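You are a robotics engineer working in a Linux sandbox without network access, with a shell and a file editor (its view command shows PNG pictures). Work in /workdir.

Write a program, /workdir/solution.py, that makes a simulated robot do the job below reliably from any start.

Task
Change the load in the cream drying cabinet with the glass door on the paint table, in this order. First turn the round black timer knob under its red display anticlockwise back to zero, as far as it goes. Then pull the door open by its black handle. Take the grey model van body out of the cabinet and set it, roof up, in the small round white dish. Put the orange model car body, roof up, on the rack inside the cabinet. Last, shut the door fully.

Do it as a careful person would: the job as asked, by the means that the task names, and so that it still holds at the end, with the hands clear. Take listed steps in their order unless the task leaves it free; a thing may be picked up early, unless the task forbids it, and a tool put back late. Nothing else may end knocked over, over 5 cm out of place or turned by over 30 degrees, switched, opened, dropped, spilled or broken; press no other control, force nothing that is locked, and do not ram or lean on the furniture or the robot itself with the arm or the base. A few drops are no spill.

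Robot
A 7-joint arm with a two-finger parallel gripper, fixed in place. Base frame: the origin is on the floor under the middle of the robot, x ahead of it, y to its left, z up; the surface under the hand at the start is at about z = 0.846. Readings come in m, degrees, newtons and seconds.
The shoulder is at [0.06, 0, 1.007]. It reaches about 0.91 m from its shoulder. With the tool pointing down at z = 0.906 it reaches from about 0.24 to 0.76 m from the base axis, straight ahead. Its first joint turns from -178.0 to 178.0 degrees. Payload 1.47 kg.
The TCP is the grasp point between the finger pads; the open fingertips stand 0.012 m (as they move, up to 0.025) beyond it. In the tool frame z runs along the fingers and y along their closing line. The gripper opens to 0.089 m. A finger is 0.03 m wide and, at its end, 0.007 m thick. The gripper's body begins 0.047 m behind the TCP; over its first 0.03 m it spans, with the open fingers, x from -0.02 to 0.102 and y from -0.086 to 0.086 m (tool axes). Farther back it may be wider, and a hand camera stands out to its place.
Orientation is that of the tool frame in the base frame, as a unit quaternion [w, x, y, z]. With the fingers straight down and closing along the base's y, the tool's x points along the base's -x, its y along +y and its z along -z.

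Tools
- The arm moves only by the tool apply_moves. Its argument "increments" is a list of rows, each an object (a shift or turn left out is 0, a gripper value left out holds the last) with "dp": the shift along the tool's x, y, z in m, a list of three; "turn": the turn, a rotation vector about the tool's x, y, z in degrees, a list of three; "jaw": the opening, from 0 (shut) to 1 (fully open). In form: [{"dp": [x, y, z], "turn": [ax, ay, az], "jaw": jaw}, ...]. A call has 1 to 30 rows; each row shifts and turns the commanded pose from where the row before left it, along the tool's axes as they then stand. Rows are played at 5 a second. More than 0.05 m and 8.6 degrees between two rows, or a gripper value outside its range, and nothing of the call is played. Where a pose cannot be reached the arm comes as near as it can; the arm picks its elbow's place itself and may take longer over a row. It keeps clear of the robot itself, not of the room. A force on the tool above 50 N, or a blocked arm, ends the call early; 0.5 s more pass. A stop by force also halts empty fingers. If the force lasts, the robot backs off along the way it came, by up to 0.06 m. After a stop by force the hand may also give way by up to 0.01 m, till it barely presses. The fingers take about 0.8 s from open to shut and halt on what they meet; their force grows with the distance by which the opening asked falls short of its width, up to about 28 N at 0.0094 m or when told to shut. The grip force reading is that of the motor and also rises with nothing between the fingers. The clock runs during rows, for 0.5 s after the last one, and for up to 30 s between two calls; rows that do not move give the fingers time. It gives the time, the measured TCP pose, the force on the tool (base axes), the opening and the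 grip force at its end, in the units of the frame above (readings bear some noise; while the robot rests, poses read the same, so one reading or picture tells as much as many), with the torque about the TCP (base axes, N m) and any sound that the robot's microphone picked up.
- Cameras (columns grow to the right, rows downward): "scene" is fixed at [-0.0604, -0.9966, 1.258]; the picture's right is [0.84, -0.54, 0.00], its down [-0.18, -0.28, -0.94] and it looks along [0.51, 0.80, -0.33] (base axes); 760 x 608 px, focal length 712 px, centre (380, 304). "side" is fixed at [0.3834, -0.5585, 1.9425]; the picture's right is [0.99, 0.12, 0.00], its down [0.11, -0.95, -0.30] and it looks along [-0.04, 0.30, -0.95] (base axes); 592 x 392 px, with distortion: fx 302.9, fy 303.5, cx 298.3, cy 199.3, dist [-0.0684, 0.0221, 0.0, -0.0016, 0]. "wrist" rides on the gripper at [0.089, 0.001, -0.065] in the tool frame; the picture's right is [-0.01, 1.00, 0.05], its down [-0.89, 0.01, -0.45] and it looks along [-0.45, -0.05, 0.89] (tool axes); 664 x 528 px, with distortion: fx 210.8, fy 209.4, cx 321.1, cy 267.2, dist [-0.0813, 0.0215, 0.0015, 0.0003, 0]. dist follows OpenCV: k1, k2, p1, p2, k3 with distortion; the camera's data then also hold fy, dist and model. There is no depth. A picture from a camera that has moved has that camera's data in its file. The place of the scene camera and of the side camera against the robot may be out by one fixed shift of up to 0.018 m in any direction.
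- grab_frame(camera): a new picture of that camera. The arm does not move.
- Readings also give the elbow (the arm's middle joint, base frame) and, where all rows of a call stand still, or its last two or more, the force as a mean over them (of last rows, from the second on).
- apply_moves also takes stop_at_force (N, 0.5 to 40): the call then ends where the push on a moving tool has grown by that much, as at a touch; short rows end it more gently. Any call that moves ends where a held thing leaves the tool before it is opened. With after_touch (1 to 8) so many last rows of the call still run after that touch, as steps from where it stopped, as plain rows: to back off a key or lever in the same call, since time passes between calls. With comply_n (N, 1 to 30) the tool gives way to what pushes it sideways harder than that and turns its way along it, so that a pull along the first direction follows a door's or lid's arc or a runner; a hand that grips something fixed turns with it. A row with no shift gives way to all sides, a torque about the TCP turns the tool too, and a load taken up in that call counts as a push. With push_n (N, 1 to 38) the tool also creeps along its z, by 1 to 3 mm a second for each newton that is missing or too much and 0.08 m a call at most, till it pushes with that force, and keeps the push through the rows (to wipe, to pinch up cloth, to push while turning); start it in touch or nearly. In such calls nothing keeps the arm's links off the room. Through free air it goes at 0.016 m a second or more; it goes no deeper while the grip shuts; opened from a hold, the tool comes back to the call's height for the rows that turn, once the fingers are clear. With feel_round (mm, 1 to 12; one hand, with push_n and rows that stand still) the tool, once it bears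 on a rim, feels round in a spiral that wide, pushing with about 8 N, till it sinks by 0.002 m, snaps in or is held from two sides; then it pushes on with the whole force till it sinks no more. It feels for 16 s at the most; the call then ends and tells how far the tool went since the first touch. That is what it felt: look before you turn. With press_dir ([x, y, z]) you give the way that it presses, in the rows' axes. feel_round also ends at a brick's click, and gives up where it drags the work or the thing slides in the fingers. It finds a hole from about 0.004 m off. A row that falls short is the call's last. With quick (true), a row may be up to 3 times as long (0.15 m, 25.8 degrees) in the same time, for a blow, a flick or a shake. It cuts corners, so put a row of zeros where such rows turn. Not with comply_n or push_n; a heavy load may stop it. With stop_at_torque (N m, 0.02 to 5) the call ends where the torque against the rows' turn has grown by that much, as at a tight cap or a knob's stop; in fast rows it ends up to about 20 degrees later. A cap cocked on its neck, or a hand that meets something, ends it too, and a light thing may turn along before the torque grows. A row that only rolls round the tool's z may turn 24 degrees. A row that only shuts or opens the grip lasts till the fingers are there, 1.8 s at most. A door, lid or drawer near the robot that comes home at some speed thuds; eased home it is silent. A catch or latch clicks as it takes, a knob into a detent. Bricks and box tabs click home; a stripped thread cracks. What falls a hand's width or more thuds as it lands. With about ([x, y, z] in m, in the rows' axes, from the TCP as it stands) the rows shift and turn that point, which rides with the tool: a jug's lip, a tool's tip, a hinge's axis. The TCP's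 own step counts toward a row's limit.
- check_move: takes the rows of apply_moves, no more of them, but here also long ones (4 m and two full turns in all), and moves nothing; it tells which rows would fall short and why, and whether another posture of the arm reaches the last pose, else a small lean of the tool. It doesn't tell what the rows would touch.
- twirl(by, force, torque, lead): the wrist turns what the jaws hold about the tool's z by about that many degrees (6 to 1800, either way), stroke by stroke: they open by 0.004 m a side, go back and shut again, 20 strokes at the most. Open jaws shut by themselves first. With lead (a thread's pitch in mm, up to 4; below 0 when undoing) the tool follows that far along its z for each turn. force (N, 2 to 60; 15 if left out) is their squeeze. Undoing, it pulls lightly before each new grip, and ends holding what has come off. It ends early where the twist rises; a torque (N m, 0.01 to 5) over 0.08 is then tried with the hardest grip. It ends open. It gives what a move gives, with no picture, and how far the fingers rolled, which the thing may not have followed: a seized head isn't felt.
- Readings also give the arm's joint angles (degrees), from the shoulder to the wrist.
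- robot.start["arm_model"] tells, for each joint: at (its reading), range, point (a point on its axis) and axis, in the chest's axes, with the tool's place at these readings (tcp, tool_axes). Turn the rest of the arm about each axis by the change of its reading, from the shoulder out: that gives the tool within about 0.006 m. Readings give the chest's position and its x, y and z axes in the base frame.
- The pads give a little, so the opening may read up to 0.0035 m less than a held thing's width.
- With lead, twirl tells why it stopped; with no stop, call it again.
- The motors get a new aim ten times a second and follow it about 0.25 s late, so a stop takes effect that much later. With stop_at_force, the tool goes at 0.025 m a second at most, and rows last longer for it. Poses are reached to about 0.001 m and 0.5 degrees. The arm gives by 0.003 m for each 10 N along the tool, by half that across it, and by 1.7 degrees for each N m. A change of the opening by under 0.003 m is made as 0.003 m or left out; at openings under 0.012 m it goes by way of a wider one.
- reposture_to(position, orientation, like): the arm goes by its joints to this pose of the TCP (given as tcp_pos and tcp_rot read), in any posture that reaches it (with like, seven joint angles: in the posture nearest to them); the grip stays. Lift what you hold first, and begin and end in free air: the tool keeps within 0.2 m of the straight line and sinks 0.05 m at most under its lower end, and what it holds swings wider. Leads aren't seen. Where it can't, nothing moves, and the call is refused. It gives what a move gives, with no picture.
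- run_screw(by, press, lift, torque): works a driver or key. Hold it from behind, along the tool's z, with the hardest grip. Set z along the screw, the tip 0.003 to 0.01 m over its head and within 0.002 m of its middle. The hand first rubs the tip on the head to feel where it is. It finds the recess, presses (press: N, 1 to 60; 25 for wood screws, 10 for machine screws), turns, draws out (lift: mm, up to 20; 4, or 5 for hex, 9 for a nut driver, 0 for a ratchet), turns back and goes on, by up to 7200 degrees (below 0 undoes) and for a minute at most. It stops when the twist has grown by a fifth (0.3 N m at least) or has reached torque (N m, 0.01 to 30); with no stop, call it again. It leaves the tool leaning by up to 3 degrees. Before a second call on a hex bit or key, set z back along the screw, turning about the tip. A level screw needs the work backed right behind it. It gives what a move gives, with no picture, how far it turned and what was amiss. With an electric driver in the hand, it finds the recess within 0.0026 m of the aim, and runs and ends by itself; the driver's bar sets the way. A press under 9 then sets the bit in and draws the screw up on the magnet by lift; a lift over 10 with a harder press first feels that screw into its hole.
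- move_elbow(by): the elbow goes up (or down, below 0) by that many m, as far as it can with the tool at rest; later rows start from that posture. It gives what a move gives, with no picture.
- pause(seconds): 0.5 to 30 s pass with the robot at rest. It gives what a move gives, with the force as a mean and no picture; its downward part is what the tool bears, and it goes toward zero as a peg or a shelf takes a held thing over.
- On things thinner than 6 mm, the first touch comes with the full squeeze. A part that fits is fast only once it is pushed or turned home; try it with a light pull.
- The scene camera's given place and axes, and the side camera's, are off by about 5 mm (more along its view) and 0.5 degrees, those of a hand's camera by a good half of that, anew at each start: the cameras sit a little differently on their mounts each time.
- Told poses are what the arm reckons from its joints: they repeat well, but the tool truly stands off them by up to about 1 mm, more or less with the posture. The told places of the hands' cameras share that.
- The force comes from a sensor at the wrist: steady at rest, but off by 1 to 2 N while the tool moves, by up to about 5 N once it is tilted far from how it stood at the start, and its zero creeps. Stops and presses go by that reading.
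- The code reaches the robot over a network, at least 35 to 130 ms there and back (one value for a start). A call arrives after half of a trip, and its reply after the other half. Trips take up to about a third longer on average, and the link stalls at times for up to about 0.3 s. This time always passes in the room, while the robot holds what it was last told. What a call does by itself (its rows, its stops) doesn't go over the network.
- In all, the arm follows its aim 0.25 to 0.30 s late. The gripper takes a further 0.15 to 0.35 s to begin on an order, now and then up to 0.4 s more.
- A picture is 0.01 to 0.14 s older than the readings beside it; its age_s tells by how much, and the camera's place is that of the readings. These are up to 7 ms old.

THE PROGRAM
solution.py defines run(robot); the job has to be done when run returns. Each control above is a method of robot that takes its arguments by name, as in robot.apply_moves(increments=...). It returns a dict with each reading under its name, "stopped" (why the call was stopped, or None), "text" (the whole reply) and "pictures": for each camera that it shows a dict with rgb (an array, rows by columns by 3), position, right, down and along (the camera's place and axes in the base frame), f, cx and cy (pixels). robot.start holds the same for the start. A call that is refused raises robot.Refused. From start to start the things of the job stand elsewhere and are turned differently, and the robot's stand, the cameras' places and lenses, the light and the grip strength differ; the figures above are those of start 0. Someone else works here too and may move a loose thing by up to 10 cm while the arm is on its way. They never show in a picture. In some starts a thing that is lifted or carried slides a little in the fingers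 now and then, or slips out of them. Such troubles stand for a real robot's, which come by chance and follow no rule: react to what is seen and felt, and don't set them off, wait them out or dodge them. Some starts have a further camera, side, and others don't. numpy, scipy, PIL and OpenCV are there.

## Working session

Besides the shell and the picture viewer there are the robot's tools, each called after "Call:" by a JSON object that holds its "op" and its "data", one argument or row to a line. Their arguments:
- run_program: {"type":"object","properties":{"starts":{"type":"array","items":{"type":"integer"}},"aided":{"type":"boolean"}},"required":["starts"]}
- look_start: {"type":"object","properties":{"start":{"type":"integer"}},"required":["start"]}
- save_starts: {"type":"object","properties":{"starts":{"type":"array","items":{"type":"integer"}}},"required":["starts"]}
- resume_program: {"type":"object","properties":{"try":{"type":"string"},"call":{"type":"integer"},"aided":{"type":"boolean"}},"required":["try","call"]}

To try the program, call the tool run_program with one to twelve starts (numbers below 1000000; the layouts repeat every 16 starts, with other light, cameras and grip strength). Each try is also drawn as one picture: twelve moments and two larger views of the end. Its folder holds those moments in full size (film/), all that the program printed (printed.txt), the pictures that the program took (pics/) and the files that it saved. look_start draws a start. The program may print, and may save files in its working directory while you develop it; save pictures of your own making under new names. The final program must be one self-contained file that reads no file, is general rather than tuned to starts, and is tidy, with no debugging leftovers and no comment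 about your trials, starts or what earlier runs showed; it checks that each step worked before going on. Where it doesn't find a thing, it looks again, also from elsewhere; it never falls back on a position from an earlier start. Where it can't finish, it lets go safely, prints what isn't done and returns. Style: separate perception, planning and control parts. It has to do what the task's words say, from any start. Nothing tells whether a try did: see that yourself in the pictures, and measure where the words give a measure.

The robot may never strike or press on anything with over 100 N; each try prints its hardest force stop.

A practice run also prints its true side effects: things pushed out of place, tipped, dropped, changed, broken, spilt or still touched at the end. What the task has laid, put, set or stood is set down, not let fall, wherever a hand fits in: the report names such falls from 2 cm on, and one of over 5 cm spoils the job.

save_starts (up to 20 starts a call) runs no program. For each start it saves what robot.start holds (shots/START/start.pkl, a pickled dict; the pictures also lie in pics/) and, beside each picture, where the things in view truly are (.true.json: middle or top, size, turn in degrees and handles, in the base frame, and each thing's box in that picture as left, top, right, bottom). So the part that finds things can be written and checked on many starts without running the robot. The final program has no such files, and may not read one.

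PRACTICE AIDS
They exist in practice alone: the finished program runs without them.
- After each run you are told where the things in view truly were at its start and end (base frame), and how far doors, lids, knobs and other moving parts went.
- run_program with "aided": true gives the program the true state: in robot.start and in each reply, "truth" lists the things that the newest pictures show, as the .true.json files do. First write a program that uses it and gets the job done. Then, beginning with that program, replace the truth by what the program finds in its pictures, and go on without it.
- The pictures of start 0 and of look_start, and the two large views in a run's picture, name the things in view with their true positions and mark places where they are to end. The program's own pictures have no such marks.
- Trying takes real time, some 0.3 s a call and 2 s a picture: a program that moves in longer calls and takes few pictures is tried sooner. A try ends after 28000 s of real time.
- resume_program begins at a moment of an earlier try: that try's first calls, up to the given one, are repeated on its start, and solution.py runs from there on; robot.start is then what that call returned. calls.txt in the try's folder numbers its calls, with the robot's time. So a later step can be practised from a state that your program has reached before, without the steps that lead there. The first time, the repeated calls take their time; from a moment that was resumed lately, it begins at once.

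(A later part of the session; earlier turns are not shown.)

```bash
cd /workdir && cat src/c_plan.py src/e_ctrl.py
```

```text
# =============================================================================
# Planning
# =============================================================================

class Chain:
    """The arm's kinematics, for many postures at once."""

    TURN_WEIGHT = 0.3
    FOLD_LIMIT = np.radians(162)  # beyond this the elbow or the wrist folds onto the arm

    def __init__(self, start):
        model = start["arm_model"]
        chest = shift(*start["chest position"])
        chest[:3, :3] = np.transpose(start["chest axes"])
        self.home = np.radians(model["at"])
        self.low, self.high = np.radians(model["range"]).T
        self.high[[3, 5]] = np.minimum(self.high[[3, 5]], self.FOLD_LIMIT)
        self.points = apply(chest, model["point"])
        self.axes = unit(np.array(model["axis"]) @ chest[:3, :3].T)
        self.cross = np.array([np.cross(np.eye(3), axis) for axis in self.axes])
        tool = shift(*model["tcp"])
        tool[:3, :3] = Rotation.from_matrix(np.transpose(model["tool_axes"])).as_matrix()
        self.tool = chest @ tool
        self.shoulder = self.points[0]

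    def forward(self, postures):
        """The tool poses, and a point on each joint's axis and its direction."""
        angles = (postures - self.home)[:, :, None, None]
        joints = np.tile(np.eye(4), (len(postures), 7, 1, 1))
        joints[..., :3, :3] += (np.sin(angles) * self.cross
                                + (1 - np.cos(angles)) * (self.cross @ self.cross))
        joints[..., :3, 3] = self.points - np.einsum("njab,jb->nja", joints[..., :3, :3],
                                                     self.points)
        for k in range(1, 7):
            joints[:, k] = joints[:, k - 1] @ joints[:, k]
        points = np.einsum("njab,jb->nja", joints[..., :3, :3], self.points) + joints[..., :3, 3]
        axes = np.einsum("njab,jb->nja", joints[..., :3, :3], self.axes)
        return joints[:, 6] @ self.tool, points, axes

    def deviation(self, postures, errors):
        """What takes the tool's reckoned poses to its true ones, given the joints' zero errors."""
        return self.forward(postures + errors)[0] @ inverse(self.forward(postures)[0])

    def solve(self, pose, postures, rounds):
        """Move postures to a tool pose by the least joint motion, as the robot does.

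        Gives the new postures and which of them arrived."""
        for _ in range(rounds):
            tools, points, axes = self.forward(postures)
            spin = Rotation.from_matrix(pose[:3, :3] @ tools[:, :3, :3].transpose(0, 2, 1))
            error = np.hstack([pose[:3, 3] - tools[:, :3, 3], spin.as_rotvec() * self.TURN_WEIGHT])
            rates = np.concatenate([np.cross(axes, tools[:, None, :3, 3] - points),
                                    axes * self.TURN_WEIGHT], axis=2)
            normal = rates.transpose(0, 2, 1) @ rates + 1e-5 * np.eye(6)
            step = (rates @ np.linalg.solve(normal, error[..., None]))[..., 0]
            step /= np.maximum(1, np.abs(step).max(axis=1, keepdims=True) / 0.4)
            postures = np.clip(postures + step, self.low, self.high)
        return postures, np.linalg.norm(error, axis=1) < 1e-3

    def slack(self, postures):
        """How far the joint that is nearest to its end still is from it."""
        return np.minimum(postures - self.low, self.high - postures).min(axis=1)


ROUGH_HAND = np.array([(0, 0.04, 0, 0.028), (0, -0.04, 0, 0.028), (0, 0, 0, 0.028),
                       (0, 0.055, -0.055, 0.036), (0, -0.055, -0.055, 0.036),
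                       (-0.01, 0, -0.1, 0.058), (0.093, 0, -0.08, 0.026), (0.06, 0, -0.105, 0.02)])


def clearance(blocks, centres, radii):
    """The least gap between balls and obstacles, for each set of centres."""
    return np.min([(block.distance(centres) - radii).min(axis=-1) for block in blocks], axis=0)


def hand_clearance(blocks, way, opening):
    balls = hand_balls(opening)
    tools = np.array(subdivide(way, 0.01, 5))
    return float(clearance(blocks, place_all(tools, balls[:, :3]), balls[:, 3]).min())


class Scene:
    """What is known of the work place, and the obstacles that follow from it."""

    def __init__(self):
        self.cabinet = None
        self.door = 0.0
        self.dish = None
        self.shells = {}

    def local(self, pose):
        return (inverse(self.cabinet) @ pose)[:3, 3]

    def moved(self, pose, back=0.0, up=0.0):
        """A pose drawn back from the cabinet and raised."""
        return shift(*self.cabinet[:3, :3] @ (-back, 0, up)) @ pose

    def inside(self, pose):
        x, y, z = self.local(pose)
        return x > 0 and OPENING_RIGHT < y < OPENING_LEFT and z < CEILING

    def spots(self, place, radius):
        """A grid on the rack, or else on the table and in the dish, round a place on it."""
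        x, y = np.mgrid[TABLE_EDGE:RACK_BACK:0.005, -0.5:0.44:0.005].reshape(2, -1)
        z = np.zeros(len(x))
        if place[0] > 0:
            return np.c_[x, y, z + RACK_TOP][(x > RACK_FRONT) & (np.abs(y - RACK_MIDDLE) < 0.11)]
        if self.dish is not None:
            z[np.hypot(*(np.c_[x, y] - self.local(self.dish)[:2]).T) < DISH_BASE] = DISH_FLOOR
        return np.c_[x, y, z][(x < -0.012) & (np.hypot(x - place[0], y - place[1]) < radius)]

    def supports(self):
        """The surfaces that the shells rest on."""
        blocks = [Block(self.cabinet, (-0.47, -2, -0.1), (1, 2, 0)),
                  Block(self.cabinet, (RACK_FRONT, 0, 0), (1, CABINET_LEFT, RACK_TOP))]
        if self.dish is not None:
            blocks.append(Block(self.dish, (-1, -1, 0), (DISH_RADIUS, 1, DISH_FLOOR), swept=True))
        return blocks

    def things(self, without=()):
        """The other obstacles.  Beside the cabinet and at the table's ends stands other gear."""
        boxes = [((0, -2, 0), (1, -0.1, 0.16)), ((0, CABINET_LEFT, 0), (1, 2, 0.26)),
                 ((-0.22, -2, 0), (1, -0.36, 0.16)), ((-0.35, -2, 0), (1, -0.55, 0.35)),
                 ((-0.35, 0.45, 0), (1, 2, 0.03)), ((-0.35, 0.62, 0), (1, 2, 0.14)),
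                 ((-0.35, 0.8, 0), (1, 2, 0.7)), ((0.2, -2, 0), (1, 2, 2)),
                 (BUTTON - BUTTON_RADIUS, BUTTON + BUTTON_RADIUS)]
        if "knob" not in without:
            boxes.append(((-KNOB_DEPTH, *KNOB[1:] - KNOB_RADIUS), (0, *KNOB[1:] + KNOB_RADIUS)))
        blocks = cabinet_blocks(self.cabinet) + [Block(self.cabinet, *box) for box in boxes]
        if "door" not in without:
            blocks += door_blocks(self.cabinet, self.door)
        if self.dish is not None:
            blocks.append(Block(self.dish, (DISH_RADIUS - 0.005, -1, 0),
                                (DISH_RADIUS, 1, DISH_HEIGHT), swept=True))
        return blocks + [shell_block(shell, pose) for shell, pose in self.shells.items()
                         if shell not in without]

    def blocks(self, without=()):
        return self.supports() + self.things(without)


@dataclass
class Option:
    """One way to do a step: the tool's poses, beginning in free air, and what the links avoid."""
    cost: float
    way: list
    blocks: list
    details: object = None


@dataclass
class Approach:
    """How to get to the beginning of a way: a new posture, if one is needed, then tool poses."""
    cost: float
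    posture: np.ndarray
    way: list


class Planner:
    """Chooses postures and joint routes that keep the arm's links off the room."""

    LINK_GAP = 0.012
    ROOMY_GAP = 0.05
    JOINT_SLACK = np.radians(6)
    ROOMY_SLACK = np.radians(25)
    TRAVEL_GAP = 0.025
    PERCH_HEIGHT = 0.31
    REPOSTURE_COST = 0.4

    def __init__(self, chain):
        self.chain = chain
        self.random = np.random.default_rng(0)
        shoulder = shift(*chain.shoulder)
        self.stand = [Block(shoulder, (-0.35, -0.2, -1), (0.16, 0.2, -0.26)),
                      Block(shoulder, (-1, -1, -1), (-0.3, 1, 1)),
                      Block(shoulder, (-0.3, -0.2, -1), (-0.19, 0.2, 1))]

    def link_gap(self, postures, blocks, with_hand=False):
        """The least gap of the links to the room and to the robot itself, for each posture."""
        tools, points, axes = self.chain.forward(postures)
        shoulder, elbow, wrist = points[:, 0], points[:, 3], points[:, 5]
        upper = [(shoulder + axes[:, 2] * s, r) for s, r in ((0, 0.1), (0.09, 0.085), (0.18, 0.06))]
        column = [(shoulder - axes[:, 0] * s, 0.07) for s in (0.08, 0.15, 0.22)]
        middle = [(elbow + axes[:, 3] * s, 0.065) for s in (-0.045, 0.045)]
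        middle += [(wrist - axes[:, 4] * s, 0.062) for s in (0.27, 0.2, 0.14)]
        outer = [(wrist - axes[:, 4] * 0.07, 0.065)]
        outer += [(wrist + axes[:, 5] * s, 0.05) for s in (-0.04, 0.04)]
        outer += [(tools[:, :3, 3] - tools[:, :3, 2] * s, 0.045) for s in (0.2, 0.25)]
        hand = list(zip(place_all(tools, ROUGH_HAND[:, :3]).transpose(1, 0, 2), ROUGH_HAND[:, 3]))

        def packed(balls):
            return np.stack([ball[0] for ball in balls], axis=1), np.array([b[1] for b in balls])

        room = clearance(blocks, *packed(upper[1:] + middle + outer + (hand if with_hand else [])))
        stand = clearance(self.stand, *packed(middle + outer + hand))
        (far, far_radii), (near, near_radii) = packed(outer + hand), packed(upper + column)
        own = np.linalg.norm(far[:, :, None] - near[:, None], axis=-1)
        own = (own - far_radii[:, None] - near_radii).min(axis=(1, 2))
        return np.minimum(room, 2 * np.minimum(stand, own) + self.LINK_GAP)

    def follow(self, postures, way, blocks, present=False):
        """Predict how the arm follows a way from each posture.

        Gives a cost for each (infinite where it can't) and the last postures.
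        From the present posture it may go on as long as things get no tighter."""
        postures = postures.copy()
        gap, slack, rate = (np.full(len(postures), value) for value in (np.inf, np.inf, 0.0))
        alive = np.arange(len(postures))
        least_gap, least_slack = self.LINK_GAP, self.JOINT_SLACK
        if present:
            least_gap = min(least_gap, self.link_gap(postures, blocks)[0] - 0.002)
            least_slack = min(least_slack, self.chain.slack(postures)[0] - 0.02)
        for pose in subdivide(way, 0.025, 6):
            if not len(alive):
                break
            new, arrived = self.chain.solve(pose, postures[alive], 3)
            rate[alive] = np.maximum(rate[alive], np.abs(new - postures[alive]).max(axis=1))
            gap[alive] = np.minimum(gap[alive], self.link_gap(new, blocks))
            slack[alive] = np.minimum(slack[alive], self.chain.slack(new))
            postures[alive] = new
            alive = alive[arrived & (gap[alive] > least_gap) & (rate[alive] < 0.35)
                          & (slack[alive] > least_slack)]
        cost = np.full(len(postures), np.inf)
        cost[alive] = (np.maximum(0, 1 - gap / self.ROOMY_GAP) + 2 * rate
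                       + np.maximum(0, 1 - slack / self.ROOMY_SLACK))[alive]
        return cost, postures

    def can_follow(self, posture, way, blocks):
        return np.isfinite(self.follow(posture[None], way, blocks, present=True)[0][0])

    def from_perch(self, scene, option, now, failed):
        """The best Approach to an option that takes a new posture high above it, or None."""
        seeds = self.random.uniform(self.chain.low, self.chain.high, (150, 7)) * 0.85
        seeds[:30] = now + self.random.normal(0, 0.4, (30, 7))
        postures, arrived = self.chain.solve(option.way[0], seeds, 25)
        postures = postures[arrived]
        postures = postures[np.isfinite(self.follow(postures, option.way, option.blocks)[0])]
        blocks, best = scene.blocks(), None
        for ascent in self.ascents(scene, option.way[0]) if len(postures) else []:
            up, perched = self.follow(postures, ascent, blocks)
            perched = perched[np.isfinite(up)]
            down, there = self.follow(perched, ascent[::-1], blocks)
            cost = np.max([0.5 * down, self.follow(there, option.way, option.blocks)[0],
                           1 - self.chain.slack(perched) / self.ROOMY_SLACK], axis=0)
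            cost += self.REPOSTURE_COST + 0.05 * np.linalg.norm(perched - now, axis=1)
            for other in failed:
                cost += 0.3 + (np.linalg.norm(perched - other, axis=1) < 1)
            if cost.min(initial=np.inf) < (best.cost - 0.05 if best else np.inf):
                best = Approach(cost.min(), perched[cost.argmin()], ascent[::-1])
            if best and best.cost < self.REPOSTURE_COST + 0.7:
                break
        return best

    def clear_ways(self, scene, ways):
        """Those ways between two poses on which the hand keeps its distance."""
        blocks = scene.blocks()
        ends = [hand_clearance(blocks, [ways[0][k]], JAW_TRAVEL) for k in (0, -1)]
        needed = min(self.TRAVEL_GAP, min(ends) - 0.002)
        return (way for way in ways if hand_clearance(blocks, way, JAW_TRAVEL) > needed)

    def links(self, scene, start, goal):
        """Ways of the tool from one pose to another: straight, or drawn back and raised."""
        ways = [[start, goal]]
        for back, height in product((0, 0.06), (0.12, 0.2, self.PERCH_HEIGHT)):
            out, down = ([pose, scene.moved(pose, back),
                          scene.moved(pose, back, max(0, height - scene.local(pose)[2]))]
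                         for pose in (start, goal))
            ways.append(out + down[::-1])
        return self.clear_ways(scene, ways)

    def ascents(self, scene, pose):
        """Ways of the tool up to a perch above everything, where the arm can change posture."""
        lowest = hand_clearance([Block(scene.cabinet, (-2, -2, -1), (2, 2, 0))], [pose], JAW_TRAVEL)
        rise = max(0.0, self.PERCH_HEIGHT - lowest)
        return self.clear_ways(scene, [[pose, scene.moved(pose, back), scene.moved(pose, back, rise)]
                                       for back in (0, 0.05, 0.1, -0.05)])

    def approach(self, scene, pose, posture, option, failed):
        """The best Approach to an option from the arm's present pose and posture, or None."""
        blocks, found = scene.blocks(), []
        for link in islice(self.links(scene, pose, option.way[0]), 2):
            cost, there = self.follow(posture[None], link, blocks, present=True)
            if np.isfinite(cost[0]):
                rest = self.follow(there, option.way, option.blocks)[0][0]
                found.append(Approach(max(0.5 * cost[0], rest), None, link[1:]))
                break
        if not found or found[0].cost > self.REPOSTURE_COST + 0.3:
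            found.append(self.from_perch(scene, option, posture, failed))
        return min((a for a in found if a and np.isfinite(a.cost)), key=lambda a: a.cost,
                   default=None)

    def choose(self, scene, pose, posture, options, failed):
        """The option that is best in all, with its Approach, or None.

        Changes of posture that have failed make others, most of all similar ones, less welcome."""
        best, best_cost = None, np.inf
        for tried, option in enumerate(sorted(options, key=lambda option: option.cost)[:80]):
            if best_cost < option.cost + 0.45 + 0.06 * tried:
                break
            approach = self.approach(scene, pose, posture, option, failed)
            if approach and option.cost + approach.cost < best_cost:
                best, best_cost = (option, approach), option.cost + approach.cost
        return best

    def route(self, start, goal, blocks):
        """Postures from start to goal between which the joints can move straight, or None."""
        ends = self.link_gap(np.array([start, goal]), blocks, with_hand=True)

        def free(corners):
            line = np.vstack([np.linspace(a, b, int(np.abs(b - a).max() / 0.06) + 2)
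                              for a, b in zip(corners, corners[1:])])
            needed = np.minimum(self.ROOMY_GAP, np.minimum(
                ends[0] - 0.003 + 0.04 * np.linalg.norm(line - start, axis=1),
                ends[1] - 0.003 + 0.04 * np.linalg.norm(line - goal, axis=1)))
            return all(np.all(self.link_gap(line[::k], blocks, with_hand=True) > needed[::k])
                       for k in (5, 1))

        if free([start, goal]):
            return self.in_short_legs([start, goal])
        low, high = self.chain.low + self.JOINT_SLACK, self.chain.high - self.JOINT_SLACK
        for spread, shares in product((0.15, 0.3, 0.5, 0.8), ([0.5], [0.1, 0.9], [0, 0.5, 1])):
            middles = start + np.outer(shares, goal - start)
            detours = [np.vstack([start, np.clip(self.random.normal(middles, spread), low, high),
                                  goal]) for _ in range(150)]
            detours.sort(key=lambda corners: np.linalg.norm(np.diff(corners, axis=0), axis=1).sum())
            for corners in detours:
                if free(corners):
                    return self.in_short_legs(corners)
        return None

    def in_short_legs(self, corners):
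        """Split a route until the tool goes nearly straight on each leg; leave out its start."""
        legs = []
        for start, end in zip(corners, corners[1:]):
            track = self.chain.forward(np.linspace(start, end, 11))[0][:, :3, 3]
            bulge = np.linalg.norm(track - np.linspace(track[0], track[-1], 11), axis=1).max()
            sag = track[[0, -1], 2].min() - track[:, 2].min()
            if bulge > 0.1 or sag > 0.025:
                legs += self.in_short_legs([start, (start + end) / 2, end])
            else:
                legs.append(end)
        return legs


# =============================================================================
# Control
# =============================================================================

class Arm:
    """The robot's controls in terms of poses, and its latest readings."""

    def __init__(self, robot, chain):
        self.robot, self.chain = robot, chain
        self.reading = robot.start
        self.zero_errors = np.zeros(7)
        self.aim = self.pose  # the commanded pose, from which the next rows count
        self.clicks = 0

    @property
    def deviation(self):
        return self.chain.deviation(self.posture[None], self.zero_errors)[0]

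    @property
    def pose(self):
        pose = shift(*self.reading["tcp_pos"])
        pose[:3, :3] = Rotation.from_quat(np.roll(self.reading["tcp_rot"], -1)).as_matrix()
        return self.deviation @ pose

    @property
    def posture(self):
        return np.radians(self.reading["joint angles"])

    @property
    def opening(self):
        return self.reading["grip_width"]

    @property
    def squeezing(self):
        return self.reading["finger_force"] > 5

    def play(self, rows, **options):
        """Play one call's rows; tells whether all of them ran in full."""
        self.reading = self.robot.apply_moves(increments=rows, **options)
        whole = not self.reading["stopped"] and "out of reach" not in self.reading["text"]
        self.clicks += "click" in str(self.reading.get("heard"))
        for row in rows:
            self.aim = self.aim @ shift(*row.get("dp", ())) @ turn(*row.get("turn", ()))
        if not whole or "comply_n" in options:
            self.aim = self.pose
        return whole

    def move(self, way, speed=0.15, spin=35, **options):
        """Go through poses at a speed in m/s and degrees/s; tells whether nothing stopped it."""
        poses = subdivide([self.aim] + list(way), speed / 5, spin / 5)
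        steps = [step_between(start, end) for start, end in zip(poses, poses[1:])]
        rows = [{"dp": move.tolist(), "turn": angle.tolist()} for move, angle in steps
                if np.linalg.norm(move) > 1e-6 or np.linalg.norm(angle) > 1e-4]
        return all(self.play(rows[first:first + 30], **options) for first in range(0, len(rows), 30))

    def set_jaws(self, opening):
        if self.squeezing or abs(opening - self.opening) > 0.003:
            self.play([{"jaw": float(np.clip(opening / JAW_MAX, 0, 1))}, {}, {}])

    def holds(self, width):
        return width - 0.007 < self.opening < width + 0.006

    def rest(self):
        """Come to rest in free air, and count the next rows from where the tool then is."""
        self.reading = self.robot.pause(seconds=0.5)
        self.aim = self.pose

    def take_posture(self, posture, like=None):
        """Go by the joints to a posture; tells whether the robot did."""
        pose = self.chain.forward(posture[None])[0][0]
        try:
            self.reading = self.robot.reposture_to(
                position=pose[:3, 3].tolist(),
                orientation=np.roll(Rotation.from_matrix(pose[:3, :3]).as_quat(), 1).tolist(),
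                like=np.degrees(posture if like is None else like).tolist())
        except self.robot.Refused:
            return False
        self.aim = self.pose if self.reading["stopped"] else self.deviation @ pose
        return not self.reading["stopped"]


class Pilot:
    """Brings the empty hand through free air to where a step begins."""

    def __init__(self, arm, planner, scene):
        self.arm, self.planner, self.scene = arm, planner, scene

    def reach(self, options):
        """Go to the beginning of the best option and give it, or None if none can be done."""
        arm, failed = self.arm, []
        arm.set_jaws(JAW_TRAVEL)
        for _ in range(6):
            choice = self.planner.choose(self.scene, arm.aim, arm.posture, options, failed)
            if choice is None:
                return None
            option, approach = choice
            if approach.posture is not None and not self.change_posture(option, approach):
                failed.append(approach.posture)
            elif arm.move(approach.way):
                return option
            else:
                option.cost += 0.5
                self.withdraw()
        return None

    def return_to(self, option):
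        """Go back to the beginning of an option, if the hand has left; tells whether it is there."""
        return apart(self.arm.aim, option.way[0]) < 0.005 or self.reach([option]) is not None

    def change_posture(self, option, approach):
        """Rise to a perch and take the approach's posture; tells whether the way is then open."""
        arm, planner, blocks = self.arm, self.planner, self.scene.blocks()
        self.rise()
        legs = planner.route(arm.posture, approach.posture, blocks)
        if legs is None or not all(arm.take_posture(leg) for leg in legs):
            return False
        like = approach.posture
        for _ in range(3):
            cost, there = planner.follow(arm.posture[None], approach.way, blocks)
            if np.isfinite(cost[0] + planner.follow(there, option.way, option.blocks)[0][0]):
                return True
            like = like + approach.posture - arm.posture
            if not arm.take_posture(approach.posture, like):
                break
        return False

    def rise(self):
        """Go up above everything, if the arm's posture allows it."""
        for way in self.planner.ascents(self.scene, self.arm.aim):
            if self.planner.can_follow(self.arm.posture, way, self.scene.blocks()):
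                self.arm.move(way[1:])
                return

    def withdraw(self):
        """Back the hand out of wherever it has stopped, by the roomiest short way."""
        arm, scene, pose = self.arm, self.scene, self.arm.aim
        ways = [[scene.moved(pose, up=0.05)], [pose @ shift(z=-0.05)], [scene.moved(pose, 0.04, 0.01)]]
        depth, _, height = scene.local(pose)
        if depth > -0.07 and height > RACK_TOP:
            ways = [[scene.moved(pose, up=up), scene.moved(pose, depth + 0.1, up)] for up in (0.005, 0)]
        room = [hand_clearance(scene.blocks(list(scene.shells)),
                               subdivide([pose] + way, 0.01, 5)[2:], arm.opening) for way in ways]
        arm.move(ways[int(np.argmax(np.minimum(room, 0.004)))], speed=0.06)
```

```bash
cd /workdir && cat src/b1_view.py src/b3_things.py; cat dev/fz.py; cat dev/ed.py; cat dev/sm.py
```

```text
# =============================================================================
# Perception
# =============================================================================

Find = namedtuple("Find", "rating pose")


def best_find(finds, least):
    """The find with the highest rating, or None if none reaches the least one."""
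    return max((find for find in finds if find and find.rating > least), default=None,
               key=lambda find: find.rating)


class Lens:
    """Relates directions in a camera's frame to pixels."""

    def __init__(self, picture):
        self.focal = np.array([picture["f"], picture.get("fy", picture["f"])])
        self.centre = np.array([picture["cx"], picture["cy"]]) - 0.5
        self.distortion = np.asarray(picture.get("dist", np.zeros(5)), float)

    def pixels(self, points):
        """The pixels of points; far outside the picture for those beyond its field."""
        depth = np.maximum(points[..., 2], 1e-4)
        x, y = points[..., 0] / depth, points[..., 1] / depth
        k1, k2, p1, p2, k3 = self.distortion
        r = np.minimum(x * x + y * y, 6)
        gain = 1 + r * (k1 + r * (k2 + r * k3)) + 2 * np.clip(p1 * y + p2 * x, -0.1, 0.1)
        return np.stack([x * gain + p2 * r, y * gain + p1 * r], axis=-1) * self.focal + self.centre

    def direction(self, pixel):
        flat = cv2.undistortPointsIter(((pixel - self.centre) / self.focal).reshape(1, 1, 2),
                                       np.eye(3), self.distortion, None, None, (3, 50, 1e-9))
        return unit(np.append(flat, 1))


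class View:
    """A picture and the model of the camera that took it."""

    def __init__(self, picture):
        self.rgb = np.asarray(picture["rgb"], np.float32)
        self.lens = Lens(picture)
        self.told = shift(*picture["position"])
        self.told[:3, :3] = Rotation.from_matrix(
            np.c_[picture["right"], picture["down"], picture["along"]]).as_matrix()
        self.pose = self.told
        self.free = np.zeros(self.rgb.shape[:2], np.float32)
        self.free[3:-3, 3:-3] = 1
        self.fields = {}

    @property
    def eye(self):
        return self.pose[:3, 3]

    def project(self, points):
        return self.lens.pixels((points - self.eye) @ self.pose[:3, :3])

    def ray(self, pixel):
        return self.pose[:3, :3] @ self.lens.direction(pixel)

    def mask(self, centres, radii):
        """Leave out what is hidden by balls, and all that lies under them in the picture."""
        angles = np.radians(np.arange(0, 360, 20))[:, None]
        for centre, radius in zip(centres, radii):
            across = unit(np.cross(centre - self.eye, self.pose[:3, 0]))
            rim = np.cos(angles) * across + np.sin(angles) * unit(np.cross(centre - self.eye, across))
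            outline = np.clip(self.project(centre + (1.1 * radius + 0.002) * rim), -3000, 3000)
            cv2.fillPoly(self.free, [outline.astype(np.int32)], 0)
        self.free[3:] = np.minimum.accumulate(self.free[3:], axis=0)

    def sees(self, points, blocks=()):
        seen = sample(self.free, self.project(points)) > 0.5
        for block in blocks:
            seen &= ~block.hides(self.eye, points)
        return seen

    @cached_property
    def colours(self):
        """The picture smoothed, with its colour cast taken out and its pale parts at about 1."""
        smooth = cv2.GaussianBlur(self.rgb, (0, 0), 1.0) + 4
        some = smooth[::4, ::4][self.free[::4, ::4] > 0]
        some = some[some.min(axis=1) >= np.median(some.min(axis=1))]
        return smooth / np.median(some, axis=0)

    def field(self, blur):
        """The edges' directions as doubled angles' cosine and sine, faded where they are faint."""
        if not self.fields:
            image = cv2.GaussianBlur(np.log(self.rgb + 25), (0, 0), 0.7)
            dx, dy = (cv2.Scharr(image, cv2.CV_32F, *order) / 32 for order in ((1, 0), (0, 1)))
            xx, yy, xy = (part.mean(axis=2) for part in (dx * dx, dy * dy, dx * dy))
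            faint = max(6 * np.percentile((xx + yy)[self.free > 0], 25), 0.008 ** 2)
            weight = self.free / (cv2.GaussianBlur(xx + yy, (0, 0), 1.5) + faint)
            self.fields[0] = np.dstack([(yy - xx) * weight, -2 * xy * weight]).astype(np.float32)
        if blur not in self.fields:
            self.fields[blur] = cv2.GaussianBlur(self.fields[0], (0, 0), blur)
        return self.fields[blur]


def sample(image, pixels):
    """An image's values at pixels; zero outside it."""
    flat = np.clip(pixels, -9, 9999).reshape(-1, 2).astype(np.float32)
    rows = np.resize(flat, (len(flat) // 1024 + 1, 1024, 2))
    values = cv2.remap(image, rows, None, cv2.INTER_LINEAR).reshape(-1, *image.shape[2:])
    return values[:len(flat)].reshape(pixels.shape[:-1] + image.shape[2:])


def orangeness(colours):
    red, green, blue = np.moveaxis(colours + 1e-3, -1, 0)
    return np.clip(np.minimum(6 * (0.62 - blue / red), 6 * (0.85 - green / red)), 0, 1)


# An outline is an array with one row for each short piece of a solid's edges: the piece's
# middle, the piece as a vector, and the normals of the two faces that meet along it.
# Where the normals' product is large, the edge is blunt and shows only against the background.

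def loft(near, far, spacing):
    """The outline of the solid between two flat rings of corners."""
    near, far = np.array(near, float), np.array(far, float)
    cap = unit(np.cross(near, np.roll(near, -1, axis=0)).sum(axis=0))
    if cap @ (far - near).mean(axis=0) < 0:
        near, far, cap = near[::-1], far[::-1], -cap
    sides, pieces = unit(np.cross(np.roll(near, -1, axis=0) - near, far - near)), []
    for k, side in enumerate(sides):
        after = (k + 1) % len(near)
        for start, end, other in ((near[k], near[after], -cap), (far[k], far[after], cap),
                                  (near[k], far[k], sides[k - 1])):
            count = int(np.linalg.norm(end - start) / spacing + 0.9)
            pieces += [(start + (end - start) * (n + 0.5) / count, (end - start) / count, side, other)
                       for n in range(count)]
    return np.array(pieces)


def box_outline(low, high, spacing):
    corners = [(low[1], low[2]), (high[1], low[2]), (high[1], high[2]), (low[1], high[2])]
    return loft(*([(x, y, z) for y, z in corners] for x in (low[0], high[0])), spacing)


def ring(radius, z, count):
    """The corners of a level polygon round a circle."""
    angles, radius = np.linspace(0, 2 * np.pi, count, endpoint=False), radius / np.cos(np.pi / count)
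    return np.c_[radius * np.cos(angles), radius * np.sin(angles), np.full(count, z)]


def peg_outline(tip, radius, count):
    """The outline of a round thing that stands out from the cabinet's front."""
    return loft(*(tip + np.roll(ring(radius, x, count), 1, axis=1) for x in (0, -tip[0])), 0.005)


def panel_outline(x, low, high, spacing):
    """The outline of a flat rectangle that faces out of the cabinet."""
    outline = box_outline((x, *low), (x + 1e-4, *high), spacing)
    outline[:, 2] = np.where(outline[:, 3, :1] < -0.5, 0, outline[:, 2])
    return outline[outline[:, 3, 0] < -0.5]


def traces(view, outline, poses):
    """How an outline shows at each pose: its pieces' pixels and vectors, and which face the eye."""
    relative = (inverse(view.pose) @ poses).astype(np.float32)
    axes, outline = relative[:, :3, :3], outline.astype(np.float32)
    middles = outline[:, 0] @ axes.transpose(0, 2, 1) + relative[:, None, :3, 3]
    pixels = view.lens.pixels(middles)
    vectors = 4 * (view.lens.pixels(middles + outline[:, 1] @ axes.transpose(0, 2, 1) / 4) - pixels)
    eyes = -np.einsum("nab,na->nb", axes, relative[:, :3, 3])
    first, second = (eyes @ outline[:, k].T > (outline[:, 0] * outline[:, k]).sum(axis=1)
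                     for k in (2, 3))
    sharp = (outline[:, 2] * outline[:, 3]).sum(axis=1) < 0.6
    return pixels, vectors, (first != second) | (first & sharp)


def agreement(views, outline, poses, blur, blocks=()):
    """How well the pictures' edges run along an outline at each pose.

    It is about 0 for chance, and also for edges that all run the same way."""
    if len(poses) > 1500:
        return np.concatenate([agreement(views, outline, poses[k:k + 1500], blur, blocks)
                               for k in range(0, len(poses), 1500)])
    total, weight, shown = 0.0, 1e-6, 0.0
    for view in views:
        pixels, vectors, facing = traces(view, outline, poses)
        across, down = np.moveaxis(vectors, -1, 0)
        length = np.hypot(across, down) + 1e-6
        share = np.minimum(length, 12) * facing
        share *= sample(view.free, pixels) / (share.sum(axis=1, keepdims=True) + 1e-6)
        for block in blocks:
            share *= ~block.hides(view.eye, place_all(poses, outline[:, 0]))
        whole = share.sum(axis=1)
        fields = np.moveaxis(sample(view.field(blur), pixels), -1, 0)
        for field, part in zip(fields, (across ** 2 - down ** 2, 2 * across * down)):
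            part /= length ** 2
            part -= ((part * share).sum(axis=1) / (whole + 1e-6))[:, None]
            total += (part * field * share).sum(axis=1)
            weight += (part * part * share).sum(axis=1)
        shown += whole
    return total / np.maximum(weight, 0.3 * shown) * np.minimum(1, shown / (0.6 + 0.15 * len(views)))


def level_poses(x, y, z, yaw):
    """Upright poses from arrays of places and headings."""
    x, y, z, yaw = (part.ravel() for part in np.broadcast_arrays(x, y, z, np.radians(yaw)))
    poses = np.tile(np.eye(4), (len(x), 1, 1))
    poses[:, :3, 3] = np.c_[x, y, z]
    poses[:, :2, :2] = np.c_[np.cos(yaw), -np.sin(yaw), np.sin(yaw), np.cos(yaw)].reshape(-1, 2, 2)
    return poses


def settle(rate, pose, steps, turns, rounds=12):
    """Shift and turn a pose by steps along the base's axes while its rating grows."""
    grid = np.array(list(product(*[np.unique([-step, 0, step]) for step in (*steps, *turns)])))
    spins = Rotation.from_rotvec(grid[:, 3:], degrees=True).as_matrix()
    for _ in range(rounds):
        poses = np.tile(pose, (len(grid), 1, 1))
        poses[:, :3, :3] = spins @ pose[:3, :3]
        poses[:, :3, 3] += grid[:, :3]
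        ratings = rate(poses)
        pose = poses[ratings.argmax()]
        if not grid[ratings.argmax()].any():
            break
    return Find(float(ratings.max()), pose)


DISH_OUTLINE = loft(ring(DISH_BASE, 0, 36), ring(DISH_RADIUS, DISH_HEIGHT - 0.0005, 36), 0.012)


@lru_cache(maxsize=None)
def shell_outline(shell, spacing=0.005):
    """A body with two wheel arches, and the cabin on it, which may hide the bonnet."""
    length, width, height = np.array(shell.size) / 2 - (0.0004, 0.0013, 0.0008)
    belt, sills, axle, tapered = -0.0004, 0.0009, 0.615 * length, width - 0.001
    arch = ((-0.0072, 0), (-0.0038, 0.0057), (0.0038, 0.0057), (0.0072, 0))
    side = [(0.006 - length, width, belt), (-length, tapered, belt), (-length, tapered, -height),
            *((middle + x, width, z - height) for middle in (-axle, axle) for x, z in arch),
            (length, tapered, -height), (length, tapered, belt - 0.0015), (length - 0.006, width, belt)]
    body = loft(side, np.multiply(side, (1, -1, 1)), spacing)
    normals = body[:, 2:]
    normals[normals[..., 2] < -0.1] = (0, 0, -1)
    normals[body[:, 0, 2] < 1e-4 - height] /= 2
    normals[(normals[..., 2] > 0.8) & (body[:, :1, 0] < shell.cabin[1])] = 0
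    normals[normals[..., 2] > 0.8] = unit(np.array([height - belt, 0, length - shell.roof[1]])) / 2
    cabin = loft(*([(rear, -y, z), (front, -y, z), (front, y, z), (rear, y, z)] for rear, front, y, z
                   in ((*shell.cabin, width - 0.0008, sills),
                       (*shell.roof, width - 0.0027, height - 0.0007))), spacing)
    cabin[:, 2:] /= 2
    return np.concatenate([body, cabin[cabin[:, 0, 2] > sills + 1e-4]])


def leading(poses, ratings, count):
    """The best rated poses, leaving out those that are nearly the same as a better one."""
    kept = []
    for pose in poses[np.argsort(-ratings)[:400]]:
        if len(kept) < count and all(apart(pose, other) > 0.012
                                     or abs(pose[:3, 0] @ other[:3, 0]) < 0.9 for other in kept):
            kept.append(pose)
    return kept


def search_dish(views, cabinet, spots):
    """The dish near one of some spots in the cabinet's frame, as a Find, or None."""
    poses = cabinet @ level_poses(*spots[:, :2].T, 0, 0)
    rate = partial(agreement, views, DISH_OUTLINE)
    rough = [settle(partial(rate, blur=1), pose, (0.0015, 0.0015, 0), (0, 0, 0)).pose
             for pose in leading(poses, rate(poses, blur=2), 5)]
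    return best_find((settle(partial(rate, blur=0), pose, (0.0004, 0.0004, 0), (0, 0, 0))
                      for pose in rough), 0.6)


def orange_share(views, shell, poses, scale, blocks):
    """How orange the pictures are at points of a shell's box, scaled by a factor."""
    points = np.array(list(product((-0.5, -0.2, 0.2, 0.5), (-0.5, 0.5), (-0.5, 0.2))))
    places = place_all(poses, points * shell.size * scale)
    total, weight = 0.0, 0.0
    for view in views:
        seen = view.sees(places, blocks)
        total += (seen * orangeness(sample(view.colours, view.project(places)))).mean(axis=1)
        weight += seen.mean(axis=1)
    return total / np.maximum(weight, 0.25)


def shell_rating(views, shell, blocks, poses, blur, spacing=0.005):
    """How well the pictures show a shell at each pose, by its edges and its colour."""
    orange = orange_share(views, shell, poses, 0.75, blocks)
    return (agreement(views, shell_outline(shell, spacing), poses, blur, blocks)
            - 0.5 * (1 - orange if shell.orange else orange))


def search_shell(views, cabinet, spots, shell):
    """A shell on any of its long faces, near one of some spots, as a Find, or None."""
    spots = spots[np.any([view.sees(apply(cabinet, spots)) for view in views], axis=0)]
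    places = spots + (0, 0, shell.size[2] / 2)
    if shell.orange and len(places):
        places = places[orange_share(views, shell, cabinet @ level_poses(*places.T, 0), 0.2, ()) > 0.4]
    if not len(places):
        return None
    poses = cabinet @ level_poses(*places.T[..., None], np.arange(0, 360, 10))
    rate, finds = partial(shell_rating, views, shell, ()), []
    for pose, end, roll in product(leading(poses, rate(poses, 2, 0.012), 5),
                                   (0, 180), (0, 90, -90, shell.lean, -shell.lean, 180)):
        lying = resting(shell, pose, 0, 0, -shell.size[2] / 2, end, roll)
        finds.append(settle(partial(rate, blur=1.5), lying, (0.002, 0.002, 0), (0, 0, 3), 6))
    finds.sort(key=lambda find: -find.rating)
    return best_find((settle(partial(rate, blur=0), find.pose, (0.0005, 0.0005, 0), (0, 0, 0.8))
                      for find in finds[:12]), 0.35 if shell.orange else 0.6)


def shell_in_place(view, cabinet, shell, pose):
    """False if a close picture shows that a shell is no longer where it was found."""
    blocks = [rack_block(cabinet)]
    if view.sees(apply(pose, 0.7 * shell_corners(shell)), blocks).mean() < 0.3:
        return True
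    rate = partial(shell_rating, [view], shell, blocks, blur=1)
    here = settle(rate, pose, (0.001, 0.001, 0.0007), (0, 0, 0), 3).rating
    sight = turn(z=heading(pose[:3, 3] - view.eye))
    along, across = np.mgrid[-0.1:0.1:0.01, -0.1:0.1:0.001].reshape(2, -1)
    away = (np.abs(along) > 0.025) | (np.abs(across) > 0.0045)
    around = rate(sight @ level_poses(along[away], across[away], 0, 0) @ inverse(sight) @ pose)
    return here > max(around.max() - 0.03, 0.0 if shell.orange else 0.4)


from pc import *
import pc
ST={}
def layout(s):
    if s not in ST:
        st=tr.start(s); st.pop('pictures'); ST[s]=st,tr.truth(s)
    st,T=ST[s]; sc=Scene(); sc.cabinet=true_cab(T); sc.door=92; sc.dish=shift(*T['decal dish']['centre'][:2],sc.cabinet[2,3]); c=T['wagon body shell']
    sc.shells[CAR]=resting(CAR,np.eye(4),*c['centre'][:2],sc.cabinet[2,3],c['yaw']); return st,sc
def make(kind,seed):
    rng=np.random.default_rng(seed); st,sc=layout(seed%16); shell=VAN if kind[0]=='v' else CAR
    if shell is CAR: sc.shells[VAN]=resting(VAN,sc.dish,0,0,DISH_FLOOR,rng.uniform(0,360))
    home=sc.local(sc.shells[CAR])[:2]
    while True:
        a=rng.uniform(0,7); d=rng.uniform(.04,.1)*np.r_[np.cos(a),np.sin(a)]; roll=0; yaw=rng.uniform(0,360); z=0
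        if kind[1]=='r':
            x,y=((.04,.135) if shell is VAN else (.027,.155))+d; z=RACK_TOP; yaw=rng.uniform(-20,20)+180*rng.integers(2)
            if x<.022: continue
        elif kind[1]=='m':
            x,y=home+d
            if x<-.32: continue
        elif kind[1]=='D': x,y=sc.local(sc.dish)[:2]+d/9; z=DISH_FLOOR; roll=rng.choice([90,-90,shell.lean,180])
        else: x,y=rng.uniform(-.3,-.015)*rng.uniform(.4,1),rng.uniform(-.25,.27); roll=rng.choice([0,0,0,90,-90,shell.lean,-shell.lean,180])
        p=resting(shell,sc.cabinet,x,y,z,yaw,roll)
        if kind[1]!='D' and apart(p,sc.dish)<.06: continue
        if clearance(sc.things([shell]),apply(p,shell_corners(shell)),0)>0.002: break
    sc.shells[shell]=p; return st,sc,shell
def desc(sc,shell): p=sc.shells[shell]; return '(%.3f %.3f %d %d)'%(*sc.local(p)[:2],wrap(heading(p[:,0])-heading(sc.cabinet[:,0])),roll_of(p))
def sim(st,sc,shell):
    pl=Planner(Chain(st)); pose=rpose(st); q=np.radians(st['joint angles']); o=desc(sc,shell)
    goals,done=(dish_targets,stands_in_dish) if shell is VAN else (rack_targets,stands_on_rack)
    for n in range(8):
        if done(sc,shell): return n,o
        for k,opts in enumerate(next_moves(sc,shell,goals(sc,shell))):
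            c=pl.choose(sc,pose,q,opts,[])
            if c: break
            o+=f' [{len(opts)}]'
        else: return -1,o+' STUCK'
        op,ap=c; q=pl.follow((q if ap.posture is None else ap.posture)[None],([pose] if ap.posture is None else [])+ap.way+op.way,op.blocks,True)[1][0]; pose=op.way[-1]
        if isinstance(op.details,Transfer):
            p=op.details.target; o+=' E' if op.details.grip.width>.05 else ' F'
            if 0<abs(roll_of(p))<45: p=resting(shell,np.eye(4),*p[:2,3],sc.cabinet[2,3],heading(p[:,0]))
        else: p=shift(*op.details[1])@sc.shells[shell]; o+=' DRAG'
        sc.shells[shell]=p; o+=desc(sc,shell)
    return -1,o+' LOOP'
if __name__=='__main__':
    for kind in sys.argv[1].split(','):
        N=[]; t=time.time()
        for seed in eval(sys.argv[2]):
            st,sc,shell=make(kind,seed); n,o=sim(st,sc,shell); N.append(n)
            if n<0 or n>4 or len(sys.argv)>3: print(kind,seed,'dish',sc.local(sc.dish)[:2].round(2),o[:230],flush=True)
        print(kind,dict(zip(*[x.tolist() for x in np.unique(N,return_counts=True)])),'%.0fs'%(time.time()-t),flush=True)
def edit(p,*pairs):
    p='/workdir/src/'+p; s=open(p).read()
    for pr in pairs:
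        if len(pr)==2:
            assert s.count(pr[0])==1,(p,pr[0],s.count(pr[0])); s=s.replace(*pr)
        else:
            a=s.index(pr[0]); b=s.index(pr[1],a) if pr[1] else len(s); s=s[:a]+pr[2]+s[b:]
    open(p,'w').write(s)
import sys,glob,re
for d in sorted(glob.glob(f'/workdir/runs/{sys.argv[1]}_*')):
    o=[]
    for l in open(d+'/out.log'):
        w=l.split()
        if 'REFUSED' in l: o.append('R')
        elif l.startswith('locate_cabinet') and 'ERR' in l: o.append(re.sub(r'\s+',' ',l[l.index('['):l.index(']')+1]))
        elif l.startswith('PICK'): o.append(f'{w[2]}{w[4]}'+('E' if float(w[6])>.05 else ''))
        elif l.startswith('still_there') and w[2]=='False':
            m=re.search(r'\[(.*?)\]',l); o.append('moved'+(str(round(max(abs(float(x)) for x in m.group(1).split()))) if m else ''))
        elif 'left the tool' in l: o.append('SLIP')
        elif 'OUT OF REACH' in l: o.append('OOR')
        elif 'blocked' in l or 'thud' in l or '50 N' in l: o.append('<'+l.strip()[:70]+'>')
        elif l.startswith(('DRAG','Stopped','replan')) or (w[0]=='set_down' and w[2]=='False') or (w[0]=='dish_moved' and w[2]=='True'): o.append('<'+l.strip()[:60]+'>')
        elif w[0]=='rating' and (w[1]=='None' or float(w[1])<.5 or w[2]!='2'): o.append('r'+w[1]+'/'+w[2])
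        elif w[0]=='quality' and float(w[1])<.6: o.append('q'+w[1])
        elif w[0]=='turn_knob': o.append('k')
        elif w[0]=='lead_handle': o.append('d')
        elif w[0]=='reach' and w[1]=='True': o.append(w[3])
        elif w[0]=='locate_shell':
            m=re.search(r'ERR \[(.*?)\]',l)
            if 'roll 0 up 1.00' not in l or (m and max(abs(float(x)) for x in m.group(1).split())>3.5): o.append('<'+re.sub(r'\s+',' ',l.strip()[13:])+'>')
    print(d.split('start')[1],*o)
```

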